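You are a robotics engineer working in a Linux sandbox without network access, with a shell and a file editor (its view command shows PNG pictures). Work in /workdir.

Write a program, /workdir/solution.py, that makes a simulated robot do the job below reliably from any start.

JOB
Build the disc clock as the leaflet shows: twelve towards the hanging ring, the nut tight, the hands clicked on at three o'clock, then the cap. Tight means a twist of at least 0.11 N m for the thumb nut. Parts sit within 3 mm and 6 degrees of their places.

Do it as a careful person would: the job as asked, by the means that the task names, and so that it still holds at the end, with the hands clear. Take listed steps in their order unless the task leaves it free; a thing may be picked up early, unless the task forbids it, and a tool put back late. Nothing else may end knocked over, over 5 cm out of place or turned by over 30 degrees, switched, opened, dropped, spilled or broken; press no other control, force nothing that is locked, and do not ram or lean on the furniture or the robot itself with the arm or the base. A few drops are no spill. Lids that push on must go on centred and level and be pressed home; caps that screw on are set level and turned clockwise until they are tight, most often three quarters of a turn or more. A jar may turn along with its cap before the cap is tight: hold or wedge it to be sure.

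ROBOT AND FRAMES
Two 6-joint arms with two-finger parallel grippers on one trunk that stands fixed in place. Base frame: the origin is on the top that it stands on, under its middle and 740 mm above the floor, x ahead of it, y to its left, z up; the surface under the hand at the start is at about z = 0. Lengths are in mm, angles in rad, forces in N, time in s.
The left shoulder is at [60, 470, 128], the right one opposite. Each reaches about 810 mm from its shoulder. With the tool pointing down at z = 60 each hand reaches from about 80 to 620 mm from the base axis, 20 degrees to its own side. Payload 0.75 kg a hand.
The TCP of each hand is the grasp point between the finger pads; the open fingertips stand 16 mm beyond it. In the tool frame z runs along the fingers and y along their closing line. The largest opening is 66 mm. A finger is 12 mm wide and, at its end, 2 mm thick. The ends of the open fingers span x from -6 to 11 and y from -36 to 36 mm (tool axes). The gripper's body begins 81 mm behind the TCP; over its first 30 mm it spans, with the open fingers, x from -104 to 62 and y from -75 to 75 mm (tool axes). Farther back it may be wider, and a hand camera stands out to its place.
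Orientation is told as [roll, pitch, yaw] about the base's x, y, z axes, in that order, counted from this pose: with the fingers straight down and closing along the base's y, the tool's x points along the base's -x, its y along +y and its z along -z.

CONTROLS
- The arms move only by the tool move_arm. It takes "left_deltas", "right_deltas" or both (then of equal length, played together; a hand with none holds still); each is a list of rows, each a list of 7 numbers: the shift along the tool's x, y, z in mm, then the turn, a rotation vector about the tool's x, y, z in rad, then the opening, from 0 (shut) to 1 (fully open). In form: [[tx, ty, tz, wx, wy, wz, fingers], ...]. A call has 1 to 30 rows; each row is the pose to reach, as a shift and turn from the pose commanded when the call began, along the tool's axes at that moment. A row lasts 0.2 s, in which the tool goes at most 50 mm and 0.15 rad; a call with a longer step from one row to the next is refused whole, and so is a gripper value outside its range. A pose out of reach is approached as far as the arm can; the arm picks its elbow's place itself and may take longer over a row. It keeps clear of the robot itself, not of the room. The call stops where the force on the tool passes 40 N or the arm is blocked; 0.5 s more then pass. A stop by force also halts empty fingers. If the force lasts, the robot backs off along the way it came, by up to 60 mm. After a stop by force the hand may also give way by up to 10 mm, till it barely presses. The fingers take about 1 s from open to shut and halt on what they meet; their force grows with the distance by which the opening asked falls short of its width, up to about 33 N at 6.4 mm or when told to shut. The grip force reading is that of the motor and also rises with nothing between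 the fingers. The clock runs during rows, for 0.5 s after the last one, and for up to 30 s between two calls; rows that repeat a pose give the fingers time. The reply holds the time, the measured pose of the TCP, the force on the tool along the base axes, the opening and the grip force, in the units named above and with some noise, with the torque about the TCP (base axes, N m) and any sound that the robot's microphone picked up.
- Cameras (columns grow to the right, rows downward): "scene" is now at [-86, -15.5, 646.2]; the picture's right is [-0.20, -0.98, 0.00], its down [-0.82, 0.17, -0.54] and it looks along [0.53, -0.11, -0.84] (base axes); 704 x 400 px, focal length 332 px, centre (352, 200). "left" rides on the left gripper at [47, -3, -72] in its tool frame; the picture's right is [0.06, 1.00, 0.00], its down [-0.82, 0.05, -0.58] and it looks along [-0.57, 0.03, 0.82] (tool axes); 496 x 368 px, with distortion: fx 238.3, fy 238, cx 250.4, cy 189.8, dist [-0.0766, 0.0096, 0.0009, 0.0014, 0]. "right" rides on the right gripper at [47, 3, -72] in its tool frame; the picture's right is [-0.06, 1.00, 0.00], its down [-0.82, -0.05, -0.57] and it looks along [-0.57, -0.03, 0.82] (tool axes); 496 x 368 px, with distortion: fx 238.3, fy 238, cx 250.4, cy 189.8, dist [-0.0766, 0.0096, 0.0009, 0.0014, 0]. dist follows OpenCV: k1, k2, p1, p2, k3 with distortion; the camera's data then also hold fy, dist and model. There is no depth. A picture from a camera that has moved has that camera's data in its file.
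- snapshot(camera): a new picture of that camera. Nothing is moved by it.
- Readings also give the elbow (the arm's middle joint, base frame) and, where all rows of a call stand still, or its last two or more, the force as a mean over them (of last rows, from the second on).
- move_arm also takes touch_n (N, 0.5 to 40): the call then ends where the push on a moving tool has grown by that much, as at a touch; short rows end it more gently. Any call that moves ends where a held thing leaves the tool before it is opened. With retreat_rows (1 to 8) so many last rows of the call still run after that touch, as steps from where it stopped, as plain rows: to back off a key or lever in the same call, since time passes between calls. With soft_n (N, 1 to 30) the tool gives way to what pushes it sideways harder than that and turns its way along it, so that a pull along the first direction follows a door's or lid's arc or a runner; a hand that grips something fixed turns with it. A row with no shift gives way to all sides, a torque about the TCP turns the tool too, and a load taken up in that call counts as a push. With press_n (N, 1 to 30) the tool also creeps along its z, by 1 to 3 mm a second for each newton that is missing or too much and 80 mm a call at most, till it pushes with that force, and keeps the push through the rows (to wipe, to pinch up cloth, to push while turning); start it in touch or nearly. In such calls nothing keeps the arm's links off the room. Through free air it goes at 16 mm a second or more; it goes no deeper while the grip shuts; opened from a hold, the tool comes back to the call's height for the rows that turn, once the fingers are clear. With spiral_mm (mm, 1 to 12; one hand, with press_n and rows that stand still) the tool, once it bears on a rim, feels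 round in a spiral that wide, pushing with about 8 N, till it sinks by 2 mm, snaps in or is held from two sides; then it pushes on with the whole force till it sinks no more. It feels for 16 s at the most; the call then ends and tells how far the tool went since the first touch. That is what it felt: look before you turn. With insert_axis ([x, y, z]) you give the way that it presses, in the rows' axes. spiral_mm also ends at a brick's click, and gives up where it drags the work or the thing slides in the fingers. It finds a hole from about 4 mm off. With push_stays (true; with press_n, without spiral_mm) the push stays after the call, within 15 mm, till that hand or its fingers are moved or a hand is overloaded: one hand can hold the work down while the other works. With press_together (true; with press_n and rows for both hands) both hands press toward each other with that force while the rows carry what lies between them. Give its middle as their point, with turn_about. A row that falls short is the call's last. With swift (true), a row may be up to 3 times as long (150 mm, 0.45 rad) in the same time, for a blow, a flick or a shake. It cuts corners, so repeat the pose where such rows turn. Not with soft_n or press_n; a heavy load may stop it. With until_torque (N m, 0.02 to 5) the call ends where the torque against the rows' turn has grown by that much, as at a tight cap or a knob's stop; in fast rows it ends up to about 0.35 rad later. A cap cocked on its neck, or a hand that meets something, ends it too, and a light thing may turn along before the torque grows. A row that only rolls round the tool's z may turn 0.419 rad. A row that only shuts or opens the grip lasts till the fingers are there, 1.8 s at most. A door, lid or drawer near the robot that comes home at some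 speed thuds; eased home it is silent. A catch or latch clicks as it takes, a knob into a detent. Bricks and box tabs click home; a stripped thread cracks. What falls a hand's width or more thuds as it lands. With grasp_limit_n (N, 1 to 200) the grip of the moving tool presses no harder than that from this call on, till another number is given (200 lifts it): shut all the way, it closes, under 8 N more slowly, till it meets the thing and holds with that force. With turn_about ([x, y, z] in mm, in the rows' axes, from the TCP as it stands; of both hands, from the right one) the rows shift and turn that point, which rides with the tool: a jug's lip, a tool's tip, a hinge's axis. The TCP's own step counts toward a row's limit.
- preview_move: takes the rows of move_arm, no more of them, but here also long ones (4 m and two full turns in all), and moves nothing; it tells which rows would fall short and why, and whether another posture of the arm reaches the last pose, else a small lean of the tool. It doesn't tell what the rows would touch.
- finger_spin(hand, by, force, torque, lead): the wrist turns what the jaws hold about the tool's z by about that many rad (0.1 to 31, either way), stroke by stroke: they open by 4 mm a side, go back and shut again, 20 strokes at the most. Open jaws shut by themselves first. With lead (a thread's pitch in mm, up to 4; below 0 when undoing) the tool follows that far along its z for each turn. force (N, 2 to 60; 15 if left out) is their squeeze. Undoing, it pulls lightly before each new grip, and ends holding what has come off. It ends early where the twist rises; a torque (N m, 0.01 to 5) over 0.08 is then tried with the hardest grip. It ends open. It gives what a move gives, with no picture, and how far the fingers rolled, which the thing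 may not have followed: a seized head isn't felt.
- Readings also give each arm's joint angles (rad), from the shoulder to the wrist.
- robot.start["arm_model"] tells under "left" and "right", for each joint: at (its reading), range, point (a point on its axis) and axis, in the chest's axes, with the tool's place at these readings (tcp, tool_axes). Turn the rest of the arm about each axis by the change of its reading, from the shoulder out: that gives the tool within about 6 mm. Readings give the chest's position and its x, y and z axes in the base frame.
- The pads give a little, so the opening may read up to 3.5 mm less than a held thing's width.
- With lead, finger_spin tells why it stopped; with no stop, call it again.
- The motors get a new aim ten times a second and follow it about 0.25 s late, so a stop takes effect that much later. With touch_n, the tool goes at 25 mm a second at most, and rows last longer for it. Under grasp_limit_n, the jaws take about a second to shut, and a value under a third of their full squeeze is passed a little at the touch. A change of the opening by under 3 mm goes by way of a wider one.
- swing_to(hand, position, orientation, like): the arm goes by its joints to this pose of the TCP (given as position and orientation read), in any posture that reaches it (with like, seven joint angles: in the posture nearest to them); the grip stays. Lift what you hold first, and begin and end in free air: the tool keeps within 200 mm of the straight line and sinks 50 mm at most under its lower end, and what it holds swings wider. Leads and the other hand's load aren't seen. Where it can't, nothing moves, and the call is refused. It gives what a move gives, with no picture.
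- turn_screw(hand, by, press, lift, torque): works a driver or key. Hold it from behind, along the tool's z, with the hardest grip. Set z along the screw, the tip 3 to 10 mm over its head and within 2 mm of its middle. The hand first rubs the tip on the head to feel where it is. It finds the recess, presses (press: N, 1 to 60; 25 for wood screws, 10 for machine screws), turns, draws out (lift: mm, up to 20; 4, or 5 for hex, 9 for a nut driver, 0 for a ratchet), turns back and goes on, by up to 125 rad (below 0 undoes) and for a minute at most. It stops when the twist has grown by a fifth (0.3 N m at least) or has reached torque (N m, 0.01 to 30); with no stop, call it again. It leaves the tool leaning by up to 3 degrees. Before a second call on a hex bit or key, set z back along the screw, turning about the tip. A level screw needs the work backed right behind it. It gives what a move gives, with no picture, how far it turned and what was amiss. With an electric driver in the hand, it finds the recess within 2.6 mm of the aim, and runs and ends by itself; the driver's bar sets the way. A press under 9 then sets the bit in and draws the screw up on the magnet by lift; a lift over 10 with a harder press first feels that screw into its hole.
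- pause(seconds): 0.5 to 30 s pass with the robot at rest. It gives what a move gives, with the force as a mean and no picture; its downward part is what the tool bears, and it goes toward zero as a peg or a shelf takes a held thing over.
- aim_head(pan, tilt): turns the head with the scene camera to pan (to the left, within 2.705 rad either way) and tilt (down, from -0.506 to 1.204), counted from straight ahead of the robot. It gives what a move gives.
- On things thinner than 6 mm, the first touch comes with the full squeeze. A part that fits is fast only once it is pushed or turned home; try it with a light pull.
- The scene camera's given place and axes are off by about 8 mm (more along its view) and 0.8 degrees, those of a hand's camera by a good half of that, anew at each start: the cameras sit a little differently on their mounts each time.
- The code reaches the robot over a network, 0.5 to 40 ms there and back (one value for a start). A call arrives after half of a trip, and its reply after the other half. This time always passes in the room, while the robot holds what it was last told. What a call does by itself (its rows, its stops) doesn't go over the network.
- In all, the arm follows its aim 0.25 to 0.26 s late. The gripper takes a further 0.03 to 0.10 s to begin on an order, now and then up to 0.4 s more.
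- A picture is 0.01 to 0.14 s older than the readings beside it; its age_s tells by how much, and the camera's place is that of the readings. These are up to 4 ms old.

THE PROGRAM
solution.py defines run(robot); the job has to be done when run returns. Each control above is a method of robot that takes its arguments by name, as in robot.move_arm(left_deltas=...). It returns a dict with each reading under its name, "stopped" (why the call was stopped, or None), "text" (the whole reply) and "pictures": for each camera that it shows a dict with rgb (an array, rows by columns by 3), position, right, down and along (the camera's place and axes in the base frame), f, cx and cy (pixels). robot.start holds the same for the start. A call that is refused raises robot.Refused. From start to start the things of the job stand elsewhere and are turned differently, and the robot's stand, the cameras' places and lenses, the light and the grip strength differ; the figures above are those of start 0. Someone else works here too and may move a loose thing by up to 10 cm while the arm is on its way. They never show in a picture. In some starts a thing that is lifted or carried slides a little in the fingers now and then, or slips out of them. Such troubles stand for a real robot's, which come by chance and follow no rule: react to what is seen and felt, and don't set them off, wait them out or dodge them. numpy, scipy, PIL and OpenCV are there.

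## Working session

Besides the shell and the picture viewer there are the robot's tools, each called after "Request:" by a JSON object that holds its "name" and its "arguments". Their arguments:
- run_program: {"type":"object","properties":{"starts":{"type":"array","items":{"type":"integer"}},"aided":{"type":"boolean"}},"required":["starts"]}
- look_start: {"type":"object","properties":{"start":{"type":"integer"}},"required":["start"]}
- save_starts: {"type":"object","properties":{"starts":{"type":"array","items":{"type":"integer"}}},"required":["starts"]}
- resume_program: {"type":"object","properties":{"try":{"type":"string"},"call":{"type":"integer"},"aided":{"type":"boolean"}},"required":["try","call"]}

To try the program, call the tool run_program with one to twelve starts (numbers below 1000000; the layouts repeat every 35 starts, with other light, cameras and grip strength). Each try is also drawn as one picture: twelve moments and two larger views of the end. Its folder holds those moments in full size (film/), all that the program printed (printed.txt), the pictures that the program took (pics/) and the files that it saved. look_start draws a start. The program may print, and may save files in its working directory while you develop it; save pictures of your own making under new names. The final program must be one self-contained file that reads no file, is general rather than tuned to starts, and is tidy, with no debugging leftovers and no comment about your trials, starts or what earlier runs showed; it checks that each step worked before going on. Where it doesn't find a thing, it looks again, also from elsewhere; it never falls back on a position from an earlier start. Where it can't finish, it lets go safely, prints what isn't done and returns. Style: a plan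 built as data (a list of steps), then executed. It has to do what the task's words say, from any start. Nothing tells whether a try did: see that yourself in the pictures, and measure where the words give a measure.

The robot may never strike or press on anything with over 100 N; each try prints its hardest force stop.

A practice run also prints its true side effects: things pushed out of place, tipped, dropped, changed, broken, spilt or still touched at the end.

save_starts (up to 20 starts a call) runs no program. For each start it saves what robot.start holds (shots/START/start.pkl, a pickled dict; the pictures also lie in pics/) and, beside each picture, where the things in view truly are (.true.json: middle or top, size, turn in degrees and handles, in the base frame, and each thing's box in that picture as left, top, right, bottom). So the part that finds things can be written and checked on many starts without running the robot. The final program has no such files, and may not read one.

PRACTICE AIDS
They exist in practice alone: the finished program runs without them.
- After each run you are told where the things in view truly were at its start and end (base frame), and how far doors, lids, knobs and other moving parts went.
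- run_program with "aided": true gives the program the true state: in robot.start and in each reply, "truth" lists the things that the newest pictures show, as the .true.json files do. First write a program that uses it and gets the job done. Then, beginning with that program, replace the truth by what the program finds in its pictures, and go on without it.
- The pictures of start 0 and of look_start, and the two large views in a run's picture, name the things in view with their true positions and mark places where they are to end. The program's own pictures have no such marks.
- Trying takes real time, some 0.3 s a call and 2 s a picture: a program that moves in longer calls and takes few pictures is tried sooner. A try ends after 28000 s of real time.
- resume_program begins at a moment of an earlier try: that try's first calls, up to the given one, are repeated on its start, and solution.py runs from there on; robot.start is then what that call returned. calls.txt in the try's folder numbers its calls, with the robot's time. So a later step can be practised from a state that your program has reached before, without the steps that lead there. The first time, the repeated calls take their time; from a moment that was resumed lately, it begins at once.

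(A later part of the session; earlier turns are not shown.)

View /workdir/tmp/a.png

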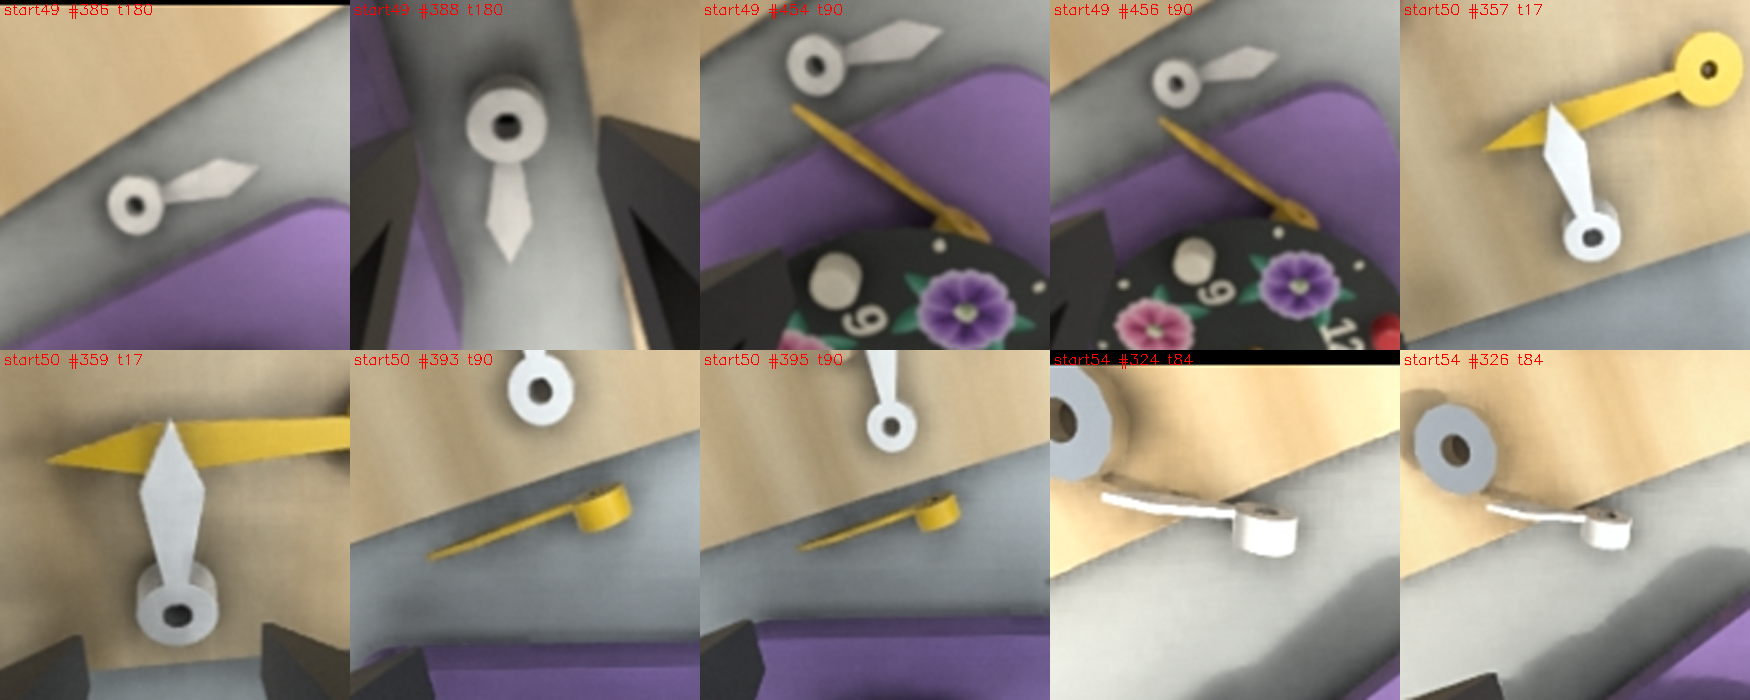

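```bash
cd /workdir && ls && wc -l src/*.py && cat build.py && cat solution.py
```

```text
__pycache__
an1.py
an2.py
an20.py
an21.py
an3.py
an4.py
an5.py
an6.py
an7.py
an8.py
an9.py
build.py
dbg.py
dev.py
devrun.py
ex1.py
ex2.py
ex3.py
ex4.py
ex5.py
ex6.py
ex7.py
grid.py
holds.py
k1.py
kin.py
lg.py
lib.py
mont.py
mont2.py
off.py
pics
pv.py
runs
shots
solution.py
src
start0
sub.py
t1.py
t10.py
t11.py
t12.py
t13.py
t14.py
t2.py
t3.py
t30.py
t4.py
t5.py
t6.py
t7.py
t8.py
t9.py
tab.py
tc.py
th.py
tl.py
tl2.py
tmp
tp.py
tw.py
v.py
vis.py
x.py
yaws.py
z.py
  146 src/a_geometry.py
  355 src/b_picture.py
  218 src/c_survey.py
  206 src/d_arm.py
   99 src/e_parts.py
  148 src/f_room.py
  226 src/g_scout.py
  440 src/h_builder.py
   53 src/i_plan.py
 1891 total
import glob,sys
parts=sorted(glob.glob('/workdir/src/*.py'))
text=''.join(open(p).read() for p in parts)
open('/workdir/lib.py','w').write(text)
if 'final' in sys.argv: open('/workdir/solution.py','w').write(text)
import sys; sys.path.insert(0,'/workdir')
import devrun,lib,ex7
from lib import *
lib.ATTEMPTS=3
def run(robot):
    k=round(robot.start['left_position'][1])
    devrun.main(robot,0,8,None,ex7.drops([WASHER,NUT,HOUR_HAND,MINUTE_HAND,CAP],3,k))
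```

```bash
cd /workdir && cat src/a_geometry.py src/b_picture.py src/c_survey.py
```

```text
"""Builds the disc clock with a two-armed robot.

The head camera tells roughly where things lie. The hand cameras fit outlines to
their pictures, which locates each part and at the same time calibrates the arms
against the plaque and the parts board. PLAN, at the end, lists the steps.
Lengths are in mm and angles in rad. A frame is a 4 x 4 matrix.
"""
from dataclasses import dataclass
from functools import cached_property

import cv2
import numpy as np
from scipy.spatial.transform import Rotation

DEG = np.pi / 180
UP = np.array([0.0, 0.0, 1.0])
FINGERS_DOWN = np.diag([-1.0, 1.0, -1.0])


class Trouble(Exception):
    """Something did not work out; the text says what."""


# ---------------------------------------------------------------- geometry

def turn(vector):
    return cv2.Rodrigues(np.asarray(vector, float))[0]


def turn_vector(matrix):
    return Rotation.from_matrix(matrix).as_rotvec()


def frame(position=(0, 0, 0), rotation=np.eye(3)):
    result = np.eye(4)
    result[:3, :3], result[:3, 3] = rotation, position
    return result


def level_frame(position, yaw=0.0):
    return frame(position, turn(UP * yaw))


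def tool_frame(position, yaw):
    """The frame of a tool that points straight down."""
    return frame(position, turn(UP * yaw) @ FINGERS_DOWN)


def inverse(a):
    return frame(-a[:3, :3].T @ a[:3, 3], a[:3, :3].T)


def placed(a, points):
    return np.asarray(points, float) @ a[:3, :3].T + a[:3, 3]


def shifted(a, shift):
    return frame(a[:3, 3] + shift, a[:3, :3])


def raised(a, height):
    """Frame a, lifted to this height if it is lower."""
    return shifted(a, UP * max(0.0, height - a[2, 3]))


def turned(a, angle):
    """Frame a, turned about its own z axis."""
    return a @ level_frame((0, 0, 0), angle)


def nudged(a, step):
    """Frame a, shifted by step[:3] and turned about its origin by step[3:]."""
    return frame(a[:3, 3] + step[:3], turn(step[3:]) @ a[:3, :3])


def difference(a, b):
    """The step that nudges frame a onto frame b."""
    return np.r_[b[:3, 3] - a[:3, 3], turn_vector(b[:3, :3] @ a[:3, :3].T)]


def length(vector):
    return float(np.linalg.norm(vector))


def apart(points, spot):
    """The distance from spot, seen from above."""
    return np.linalg.norm(np.asarray(points)[..., :2] - spot[:2], axis=-1)


def unit(vectors):
    vectors = np.asarray(vectors, float)
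    return vectors / np.maximum(np.linalg.norm(vectors, axis=-1, keepdims=True), 1e-9)


def wrapped(angle, period=2 * np.pi):
    return (angle + period / 2) % period - period / 2


def heading(a):
    """The direction of the frame's x axis, seen from above."""
    return float(np.arctan2(a[1, 0], a[0, 0]))


def tool_yaw(a):
    return float(np.arctan2(-a[1, 0], -a[0, 0]))


def lean(a):
    """The angle between the frame's z axis and the vertical."""
    return float(np.arccos(min(1.0, abs(a[2, 2]))))


def bearing(angle):
    return np.array([np.cos(angle), np.sin(angle), 0.0])


def circle(radius, count, centre=(0, 0), gap=0.0):
    """Points and outward normals of a circle, less a gap of that angle to each side of the x axis."""
    angles = gap + (np.arange(count) + 0.5) * 2 * (np.pi - gap) / count
    normals = np.c_[np.cos(angles), np.sin(angles)]
    return centre + radius * normals, normals


def blade(along, half_widths, spacing):
    """Points and outward normals of both sides of a shape that lies along the x axis."""
    x = np.arange(along[0] + 1.5, along[-1] - 2.5, spacing)
    y = np.interp(x, along, half_widths)
    normals = unit(np.c_[-np.gradient(y, x), np.ones_like(x)])
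    return np.r_[np.c_[x, y], np.c_[x, -y]], np.r_[normals, normals * [1, -1]]


def square(half, corner, spacing):
    """Points and outward normals of a square with round corners."""
    count = round(2 * (half - corner) / spacing)
    along = ((np.arange(count) + 0.5) / count * 2 - 1) * (half - corner)
    count = max(1, round(corner * np.pi / 2 / spacing))
    angles = (np.arange(count) + 0.5) / count * np.pi / 2
    arc = np.c_[np.cos(angles), np.sin(angles)]
    points = np.r_[np.c_[np.full_like(along, half), along], half - corner + corner * arc]
    normals = np.r_[np.tile([1.0, 0.0], (len(along), 1)), arc]
    quarters = [turn(UP * k * np.pi / 2)[:2, :2] for k in range(4)]
    return np.vstack([points @ q.T for q in quarters]), np.vstack([normals @ q.T for q in quarters])


def at_height(points, height):
    return np.c_[points, np.broadcast_to(height, len(points))]


# ---------------------------------------------------------------- pictures

FINGER_END = 16.0                    # how far the fingertips stand beyond the TCP
FINGER_FRONT, FINGER_BACK = 8.45, -1.5   # the ends of a fingertip along the tool's x


def brightness(colours):
    return np.log(colours.mean(-1) + 8)


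def darkness(colours):
    return -brightness(colours)


def purpleness(colours):
    return ((colours[..., 0] + colours[..., 2]) / 2 - colours[..., 1]) / (colours.mean(-1) + 10)


def warmth(colours):
    return (colours[..., 0] - colours[..., 2]) / (colours.mean(-1) + 10)


def coolness(colours):
    return -warmth(colours)


def paleness(colours):
    return np.log(colours.min(-1) + 15)


def yellowness(colours):
    return (colours[..., 1] - colours[..., 2]) / (colours.mean(-1) + 25)


def blueness(colours):
    return -yellowness(colours)


def redness(colours):
    return (colours[..., 0] - colours[..., 1] - np.abs(colours[..., 1] - colours[..., 2])) / (colours.mean(-1) + 25)


def red_tinge(colours):
    return np.minimum(redness(colours), 0.4)


class Picture:
    """A camera's picture with its lens. Its true frame, camera, is set by the survey."""

    def __init__(self, name, data, width=None):
        self.name, self.width = name, width
        self.rgb = np.asarray(data["rgb"], np.float32)
        self.focal = np.array([data["f"], data.get("fy", data["f"])])
        self.centre = np.array([data["cx"], data["cy"]])
        self.distortion = np.array(data.get("dist", np.zeros(5)), float)
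        axes = np.c_[data["right"], data["down"], data["along"]]
        self.read = frame(data["position"], Rotation.from_matrix(axes).as_matrix())
        self.camera = self.read
        self.tool = None
        self.clear = np.zeros(self.rgb.shape[:2], np.uint8)
        self.clear[3:-3, 3:-3] = 1

    def pixels(self, points):
        """Where points, given in the camera's frame, show in the picture."""
        depth = np.maximum(points[..., 2], 1e-3)
        x, y = points[..., 0] / depth, points[..., 1] / depth
        r2 = np.minimum(x * x + y * y, 2.6)
        k1, k2, p1, p2, k3 = self.distortion
        gain = 1 + r2 * (k1 + r2 * (k2 + r2 * k3))
        bent = np.stack([x * gain + 2 * p1 * x * y + p2 * (r2 + 2 * x * x),
                         y * gain + p1 * (r2 + 2 * y * y) + 2 * p2 * x * y], -1)
        return np.clip(bent * self.focal + self.centre, -2e4, 2e4)

    def project(self, points):
        """Where points, given in the base frame, show in the picture."""
        return self.pixels(placed(inverse(self.camera), points))

    def colours(self, pixels):
        pixels = np.asarray(pixels, np.float32)
        grid = pixels if pixels.ndim == 3 else pixels[None]
        found = cv2.remap(self.rgb, grid, None, cv2.INTER_LINEAR, borderMode=cv2.BORDER_REPLICATE)
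        return found if pixels.ndim == 3 else found[0]

    def shows(self, pixels):
        """Which pixels lie in the picture and are not hidden."""
        rows, columns = self.clear.shape
        index = np.rint(pixels).astype(int)
        return self.clear[np.clip(index[..., 1], 0, rows - 1), np.clip(index[..., 0], 0, columns - 1)] > 0

    def hide(self, polygon, margin=2):
        corners = [np.rint(polygon).astype(np.int32)]
        cv2.fillPoly(self.clear, corners, 0)
        cv2.polylines(self.clear, corners, True, 0, 2 * margin + 1)

    def hide_body(self, points):
        """Marks what a convex thing with these points, given in the base frame, covers."""
        points = placed(inverse(self.camera), points)
        points = points[points[:, 2] > 0.6 * np.linalg.norm(points[:, :2], axis=1)]
        if len(points) > 2:
            self.hide(cv2.convexHull(self.pixels(points).astype(np.float32))[:, 0])

    def hide_fingers(self, mount):
        """Marks what the fingers and their carriage cover; mount is the camera in the tool's frame."""
        view = inverse(mount)
        for side in (-1, 1):
            front = np.array([FINGER_FRONT, side * self.width / 2, FINGER_END])
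            back = np.array([FINGER_BACK, side * self.width / 2, FINGER_END])
            outer = front + [8.4, side * 20.7, -46.0]
            edge = self.pixels(placed(view, [outer + [0, side * 60, 0], outer, front, back,
                                             back + [-12.4, side * 2.1, -40.0]]))
            far = self.centre[0] + side * 900
            self.hide(np.r_[edge, [[edge[-1, 0], 600], [far, 600], [far, edge[0, 1]]]])

    @cached_property
    def edge_maps(self):
        """For each of twelve directions, from 0 to 1: how clearly the colour changes that way."""
        smooth = cv2.GaussianBlur(np.log(self.rgb + 20), (0, 0), 1.0)
        across, down = (cv2.Sobel(smooth, cv2.CV_32F, *order, scale=1 / 8) for order in ((1, 0), (0, 1)))
        slopes = np.array([np.linalg.norm(across * np.cos(angle) + down * np.sin(angle), axis=-1)
                           for angle in np.arange(12) * 15 * DEG], np.float32)
        return np.maximum(slopes - np.roll(slopes, 6, axis=0), 0) / (slopes + 0.03)

    def clutter(self, points):
        """From 0 to 1: how far edges show at these points. What is hidden counts as doubtful."""
        pixels = self.project(points)
        columns, rows = np.clip(np.rint(pixels).astype(int), 0, np.array(self.clear.shape[::-1]) - 1).T
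        return float(np.mean(np.where(self.shows(pixels), self.edge_maps[:, rows, columns].max(0), 0.35) ** 2))

    def trace(self, pixels, normals, quality, contrast, reach):
        """Follows each outward normal to where quality drops most or, with none, the colour changes most.

        Returns the edge's pixels, to a fraction, and which of them are good.
        """
        steps = np.arange(-reach - 3, reach + 3.01, 0.5)
        line = pixels[:, None] + normals[:, None] * steps[:, None]
        across = np.c_[-normals[:, 1], normals[:, 0]][:, None] * 0.8
        profile = (self.colours(line - across) + self.colours(line) + self.colours(line + across)) / 3
        value = quality(profile) if quality else np.log(profile + 20)
        drop = value[:, 2:-10] - value[:, 10:-2]
        drop = drop + 0.5 * (value[:, 4:-8] - value[:, 8:-4])
        if not quality:
            drop = np.linalg.norm(drop, axis=-1)
        seen = self.shows(line)
        drop[~(seen[:, 2:-10] & seen[:, 10:-2])] = 0
        best = (drop * (1 - 0.3 * (steps[6:-6] / reach) ** 2)).argmax(1)
        each = np.arange(len(pixels))
        window = profile[each[:, None], best[:, None] + np.arange(1, 12)]
        inside, outside = window[:, :2].mean(1), window[:, -2:].mean(1)
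        step = inside - outside
        share = ((window - outside[:, None]) * step[:, None]).sum(-1) / ((step * step).sum(-1)[:, None] + 1e-6)
        share = np.clip(share, -0.2, 1.2)
        offset = (share.sum(1) - (share[:, 0] + share[:, -1]) / 2) / 2 - 2.5
        good = (drop[each, best] > 1.3 * contrast) & (np.abs(offset) < 1.5)
        return pixels + normals * (steps[best + 6] + offset)[:, None], good


class Edge:
    """A stretch of outline: points and outward normals in a thing's own frame."""

    def __init__(self, points, normals, quality, contrast, noise=0.5, tangents=None):
        self.points = np.asarray(points, float).reshape(-1, 3)
        self.normals = np.asarray(normals, float).reshape(-1, 3)
        self.tangents = np.cross(UP, self.normals) if tangents is None else np.asarray(tangents, float)
        self.quality, self.contrast, self.noise = quality, contrast, noise

    def project(self, picture, view):
        """The points that show if view leads from the thing to the camera, their pixels and outward normals."""
        points, axes = placed(view, self.points), view[:3, :3].T
        pixels = picture.pixels(points)
        along = unit(picture.pixels(points + 0.2 * self.tangents @ axes) - pixels)
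        across = np.c_[-along[:, 1], along[:, 0]]
        across *= np.sign(((picture.pixels(points + 0.2 * self.normals @ axes) - pixels) * across).sum(1))[:, None]
        use = picture.shows(pixels) & (points[:, 2] > 20)
        return self.points[use], pixels[use], across[use]

    def find(self, picture, view, reach):
        """Looks for the edge within reach pixels of where view puts it."""
        self.used, self.found, self.across = self.project(picture, view)
        self.expected = len(self.used)
        if self.expected:
            found, good = picture.trace(self.found, self.across, self.quality, self.contrast, reach)
            self.used, self.found, self.across = self.used[good], found[good], self.across[good]

    def misses(self, picture, view):
        return ((picture.pixels(placed(view, self.used)) - self.found) * self.across).sum(1)


class Fit:
    """Adjusts parameters, from a guess and its covariance, until outlines lie on a picture's edges.

    views(x) gives, by name, each thing's frame in the camera's; outline(name, view) gives its edges.
    """

    def __init__(self, picture, views, outline, guess, covariance, reaches):
        x, prior = guess.copy(), np.linalg.inv(covariance)
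        nudges = np.diag(np.sqrt(np.diag(covariance)) * 1e-3)
        for reach in reaches:
            now = views(x)
            self.edges = [(name, edge) for name, view in now.items() for edge in outline(name, view)]
            for name, edge in self.edges:
                edge.find(picture, now[name], reach)
            noise = np.concatenate([np.full(len(edge.used), edge.noise) for _, edge in self.edges])
            start, misses = x.copy(), self.misses(picture, now)
            slopes = np.array([(self.misses(picture, views(x + d)) - misses) / d.sum() for d in nudges]).T
            for width in np.geomspace(reach, max(0.35, reach / 6), 6):
                left = misses + slopes @ (x - start)
                weights = 1 / (1 + (left / width) ** 2) ** 2 / (noise * max(1.0, reach / 3)) ** 2
                information = prior + slopes.T @ (slopes * weights[:, None])
                x = x - np.linalg.solve(information, prior @ (x - guess) + slopes.T @ (weights * left))
        self.x, self.covariance = x, np.linalg.inv(information)
        self.surprise = float((x - guess) @ prior @ (x - guess))
        now = views(x)
        self.hits, self.expected = dict.fromkeys(now, 0), dict.fromkeys(now, 0)
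        for name, edge in self.edges:
            self.hits[name] += int((np.abs(edge.misses(picture, now[name])) < 0.9).sum())
            self.expected[name] += edge.expected
        closeness = (1 / (1 + (self.misses(picture, now) / 0.5) ** 2)).sum() / max(sum(self.expected.values()), 25)
< truncated lines 366-430 >
...shape)
            spots = picture.pixels(placed(room, guess[:3, 3] + np.eye(3, k=-1)))
            shift = np.linalg.lstsq((spots[1:] - spots[0]).T, np.subtract([column, row], reach), rcond=1e-3)[0]
            found.append((total.max(), shifted(guess, np.r_[shift, 0])))
        return [guess for _, guess in sorted(found, key=lambda each: -each[0])]

    def fit(self, picture, eye, guesses, reach, doubt, tries=1, reaches=(4, 2, 2)):
        """Fits the thing's frame from the best matching guesses, with so much doubt in its shift and turn."""
        room, fits = inverse(eye), []
        for guess in self.match(picture, eye, guesses, reach)[:tries]:
            fit = Fit(picture, lambda x: {"thing": room @ nudged(guess, x)}, lambda name, view: self.outline(view),
                      np.zeros(6), np.diag(np.square(doubt)), reaches)
            fit.frame, fit.quality = nudged(guess, fit.x), fit.hits["thing"] / max(fit.expected["thing"], 25)
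            fits.append(fit)
        return max(fits, key=lambda fit: fit.quality - 0.003 * fit.surprise)


class Cue:
    """Pairs of spots to both sides of a shape's outline; inside, quality is higher by contrast or more."""

    def __init__(self, shape, heights, gaps, quality, contrast):
        points, normals = shape
        self.sides = [at_height(points + gap * normals, heights) for gap in (-gaps[0], gaps[1])]
        self.quality, self.contrast = quality, contrast

    def sample(self, picture, points):
        pixels = picture.project(points)
        return np.where(picture.shows(pixels), self.quality(picture.colours(pixels)), np.nan)

    def votes(self, inside, outside):
        return np.nan_to_num(np.clip((inside - outside) / self.contrast, -1, 1))


class Probe:
    """Finds a thing roughly by its colours, on a grid of cell mm. It looks the same when turned by period."""

    def __init__(self, cues, cell, period=0.0):
        self.cues, self.cell = cues, cell
        self.extent = max(np.linalg.norm(side[:, :2], axis=1).max() for cue in cues for side in cue.sides)
        self.yaws = np.linspace(0, period, int(period * self.extent / (2 * cell)) + 1, endpoint=False)

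    def score(self, picture, place):
        """From -1 to 1: how well the thing shows at place."""
        return float(np.mean([cue.votes(*(cue.sample(picture, placed(place, side)) for side in cue.sides)).mean()
                              for cue in self.cues]))

    def search(self, picture, area, height, allowed=None, yaws=None, count=1):
        """The best scores and places at this height; area gives the lowest and the highest x and y."""
        pad = int(self.extent / self.cell) + 2
        rows, columns = (np.subtract(area[1], area[0]) / self.cell).astype(int) + 1
        grid = np.stack(np.meshgrid(area[0][0] + self.cell * np.arange(-pad, rows + pad),
                                    area[0][1] + self.cell * np.arange(-pad, columns + pad),
                                    [height], indexing="ij"), -1)[:, :, 0]
        views = {(cue, z): cue.sample(picture, grid + z * UP) for cue in self.cues for z in set(cue.sides[0][:, 2])}
        best, best_yaw = np.full((rows, columns), -1.0), np.zeros((rows, columns))
        for yaw in self.yaws if yaws is None else yaws:
            total = 0
            for cue in self.cues:
                cells = [pad + np.rint(side @ turn(UP * yaw)[:2].T / self.cell).astype(int) for side in cue.sides]
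                total += np.mean([cue.votes(*(views[cue, z][i:i + rows, j:j + columns] for i, j in pair))
                                  for z, *pair in zip(cue.sides[0][:, 2], *cells)], axis=0) / len(self.cues)
            total = cv2.blur(total, (3, 3))
            best_yaw[total > best] = yaw
            best = np.maximum(best, total)
        grid, found = grid[pad:-pad, pad:-pad], []
        if allowed:
            best[~allowed(grid)] = -1
        for _ in range(count):
            cell = np.unravel_index(best.argmax(), best.shape)
            found.append((float(best[cell]), level_frame(grid[cell], best_yaw[cell])))
            best[np.linalg.norm(grid - grid[cell], axis=-1) < self.extent] = -1
        return found


# ---------------------------------------------------------------- calibration

JOINTS = [0, 1, 3, 4, 5, 6]          # the readings list seven joints, of which the third is fixed
PLAQUE_HALF, PLAQUE_TOP = 74.7, 20.0
BOARD_HALF, BOARD_TOP = 104.8, 9.0
LANDMARKS = {
    "plaque": (square(PLAQUE_HALF, 22.0, 4.0), PLAQUE_TOP, purpleness, 0.12),
    "board": (square(BOARD_HALF, 5.0, 5.0), BOARD_TOP, warmth, 0.14),
}


def read_tool(reply, side):
    orientation = Rotation.from_euler("xyz", reply[side + "_orientation"]).as_matrix()
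    return frame(reply[side + "_position"], orientation @ FINGERS_DOWN)


class Chain:
    """An arm's kinematics, as its motors see them."""

    def __init__(self, start, side):
        model = start["arm_model"][side]
        chest = frame(start["chest position"], np.array(start["chest axes"]).T)
        self.zero = np.array(model["at"])[JOINTS]
        self.limits = np.array(model["range"])[JOINTS]
        self.points = placed(chest, np.array(model["point"])[JOINTS])
        self.axes = unit(np.array(model["axis"])[JOINTS] @ chest[:3, :3].T)
        self.tool = chest @ frame(model["tcp"], Rotation.from_matrix(np.array(model["tool_axes"]).T).as_matrix())
        self.shoulder = self.points[1]

    def links(self, joints):
        """How each link has moved since the model's posture."""
        moved, result = np.eye(4), []
        for axis, point, angle in zip(self.axes, self.points, joints - self.zero):
            rotation = turn(axis * angle)
            moved = moved @ frame(point - rotation @ point, rotation)
            result.append(moved)
        return np.array(result)

    def forward(self, joints):
        return self.links(joints)[-1] @ self.tool

    def jacobian(self, joints):
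        """The tool's frame, and how it shifts and turns with each joint."""
        links = self.links(joints)
        tool = links[-1] @ self.tool
        axes = np.einsum("nij,nj->ni", links[:, :3, :3], self.axes)
        points = np.einsum("nij,nj->ni", links[:, :3, :3], self.points) + links[:, :3, 3]
        return tool, np.r_[np.cross(axes, tool[:3, 3] - points).T, axes.T]

    def solve(self, goal, joints):
        """The posture near joints that comes closest to goal."""
        weights = np.repeat([1.0, 300.0], 3)
        for _ in range(40):
            tool, slopes = self.jacobian(joints)
            error, slopes = difference(tool, goal) * weights, slopes * weights[:, None]
            if length(error) < 0.005:
                break
            step = np.linalg.solve(slopes.T @ slopes + (1 + 10 * length(error)) * np.eye(6), slopes.T @ error)
            joints = joints + step * min(1.0, 0.4 / max(np.abs(step).max(), 1e-9))
            joints[2] = max(joints[2], 0.2)
        return joints


class Survey:
    """A Kalman filter over all that links the readings to the room.

    For each arm it holds six joint offsets, two sags and the hand camera's shift and turn on its
    mount; for the head camera its shift and turn; for plaque and board their x, y and heading.
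    """

    ARM_DOUBT = np.r_[np.array([0.7, 1, 1, 2, 2, 2.5, 0.7, 0.7]) * DEG, [4.0] * 3, [0.4 * DEG] * 3]
    BLOCKS = {"left": ARM_DOUBT, "right": ARM_DOUBT, "scene": np.repeat([7.0, 0.8 * DEG], 3),
              "plaque": np.ones(3), "board": np.ones(3)}

    def __init__(self, start):
        ends = np.cumsum([len(doubt) for doubt in self.BLOCKS.values()])
        self.index = {name: np.arange(end - len(doubt), end) for (name, doubt), end in zip(self.BLOCKS.items(), ends)}
        self.x = np.zeros(ends[-1])
        self.covariance = np.diag(np.concatenate(list(self.BLOCKS.values())) ** 2)
        self.chains = {side: Chain(start, side) for side in ("left", "right")}
        self.given_mounts = {side: inverse(read_tool(start, side)) @ Picture(side, start["pictures"][side]).read
                             for side in self.chains}
        self.last_joints = {side: chain.zero for side, chain in self.chains.items()}
        self.known, self.mounted = set(), set()     # the landmarks that are found, the cameras that are measured

    def offsets(self, side, joints, x=None):
        """How far the links stand from what the motors read."""
        own = (self.x if x is None else x)[self.index[side]]
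        levers = self.chains[side].jacobian(joints)[1][2, 1:3] / [400, 300]
        return own[:6] + np.r_[0, own[6:8] * levers, 0, 0, 0]

    def tool(self, side, joints, x=None):
        return self.chains[side].forward(joints + self.offsets(side, joints, x))

    def joints_for(self, side, goal, near):
        true = self.chains[side].solve(goal, near + self.offsets(side, near))
        return true - self.offsets(side, true - self.offsets(side, true))

    def mount(self, side, x=None):
        return nudged(self.given_mounts[side], (self.x if x is None else x)[self.index[side]][8:])

    def place(self, name, x=None):
        own = (self.x if x is None else x)[self.index[name]]
        return level_frame([own[0], own[1], 0], own[2])

    def camera(self, picture, x=None):
        if picture.name == "scene":
            return nudged(picture.read, (self.x if x is None else x)[self.index["scene"]])
        return self.tool(picture.name, picture.joints, x) @ self.mount(picture.name, x)

    def loosen(self, name, doubt):
        index = self.index[name][:len(doubt)]
        self.covariance[index, index] += np.square(doubt)

    def reset(self, name, place, shift_doubt, turn_doubt):
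        """Takes a landmark to be about at place, whatever was known of it."""
        index = self.index[name]
        self.x[index] = place[0, 3], place[1, 3], heading(place)
        self.covariance[index], self.covariance[:, index] = 0, 0
        self.loosen(name, [shift_doubt, shift_doubt, turn_doubt])
        self.known.add(name)

    def fit(self, picture, index, views, outline, reaches):
        """Fits the states at index to the picture, without taking the result over."""
        def whole(part):
            x = self.x.copy()
            x[index] = part
            return x
        return Fit(picture, lambda part: views(whole(part)), outline, self.x[index],
                   self.covariance[np.ix_(index, index)], reaches)

    def accept(self, index, fit):
        before = self.covariance[np.ix_(index, index)]
        gain = np.linalg.solve(before, self.covariance[index]).T
        self.x = self.x + gain @ (fit.x - self.x[index])
        self.covariance = self.covariance + gain @ (fit.covariance - before) @ gain.T
        self.covariance = (self.covariance + self.covariance.T) / 2

    def register(self, picture, joints=None):
        """Gives the picture its frames as far as they are known."""
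        if joints is not None:
            side = picture.name
            picture.joints = self.chains[side].solve(picture.read @ inverse(self.given_mounts[side]), joints)
            picture.tool = self.tool(side, picture.joints)
            picture.hide_fingers(self.mount(side))
        picture.camera = self.camera(picture)

    def measure_fingers(self, picture):
        """Finds where the camera sits from the fingertips in its picture."""
        side = picture.name
        edges = []
        for sign in (-1, 1):
            front = np.array([FINGER_FRONT, sign * picture.width / 2, FINGER_END])
            back = np.array([FINGER_BACK, sign * picture.width / 2, FINGER_END])
            for origin, end, normal, spots in (
                    (front, back, [0, -sign, 0], np.linspace(0.2, 0.8, 10)),
                    (front, front + [1.82, sign * 4.49, -10], [1, 0, 0], np.linspace(0.4, 1.4, 10)),
                    (back, back + [-3.1, sign * 0.53, -10], [0, -sign, 0], np.linspace(0.2, 1.2, 10))):
                edges.append(Edge(origin + spots[:, None] * (end - origin), [normal] * 10, darkness, 0.25,
                                  tangents=[unit(end - origin)] * 10))
        index = self.index[side][8:]
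        fit = self.fit(picture, index, lambda x: {"fingers": inverse(self.mount(side, x))},
                       lambda name, view: edges, (30, 16, 8, 4, 2, 2))
        if fit.share("fingers") > 0.75:
            self.accept(index, fit)
            self.mounted.add(side)

    def sight_landmarks(self, picture):
        """Corrects everything by the landmarks in the picture. Returns those that were not in place."""
        if picture.name != "scene":
            travelled = length((picture.joints - self.last_joints[picture.name])[:5])
            self.last_joints[picture.name] = picture.joints
            self.loosen(picture.name, np.full(6, (0.02 + 0.1 * min(travelled, 1.0) ** 0.5) * DEG))

        def outline(name, view):
            shape, top, quality, contrast = LANDMARKS[name]
            return [Wall(shape, 0 if picture.name == "scene" else None, top, quality, contrast, 0.8).edge(view)]

        names, doubted, missing = sorted(self.known), [], []
        while names:
            index = np.concatenate([self.index[name] for name in [picture.name] + names])

            def views(x):
                room = inverse(self.camera(picture, x))
                return {name: room @ self.place(name, x) for name in names}
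            fit = self.fit(picture, index, views, outline, self.reaches(picture, index, views))
            worst = min(names, key=lambda name: fit.share(name) if fit.hits[name] >= 10 else 0)
            if fit.share(worst) > 0.45 and fit.hits[worst] >= 10:
                self.accept(index, fit)
                break
            if fit.expected[worst] >= 40 and worst not in doubted:
                doubted.append(worst)
                self.loosen(worst, [6, 6, 4 * DEG])
            else:
                names.remove(worst)
                missing += [worst] * (worst in doubted)
        picture.landmarks = {name: fit.hits[name] for name in names}
        picture.camera = self.camera(picture)
        if picture.name != "scene":
            picture.tool = self.tool(picture.name, picture.joints)
        return missing

    def reaches(self, picture, index, views):
        """Search widths in pixels, from what the present doubt calls for down to the finest."""
        root = np.linalg.cholesky(self.covariance[np.ix_(index, index)])
        corners = np.array([[a, b, 10.0] for a in (-70, 70) for b in (-70, 70)])

        def spots(x):
            return np.concatenate([placed(view, corners) for view in views(x).values()])
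        middle, spread = spots(self.x), 0
        for column in root.T:
            x = self.x.copy()
            x[index] += column
            spread = spread + ((spots(x) - middle) ** 2).sum(1)
        widest = 3 * np.median(np.sqrt(spread) / np.linalg.norm(middle, axis=1)) * picture.focal[0]
        return [reach for reach in (40, 24, 14) if reach < 1.7 * widest] + [8, 4, 2, 2]
```

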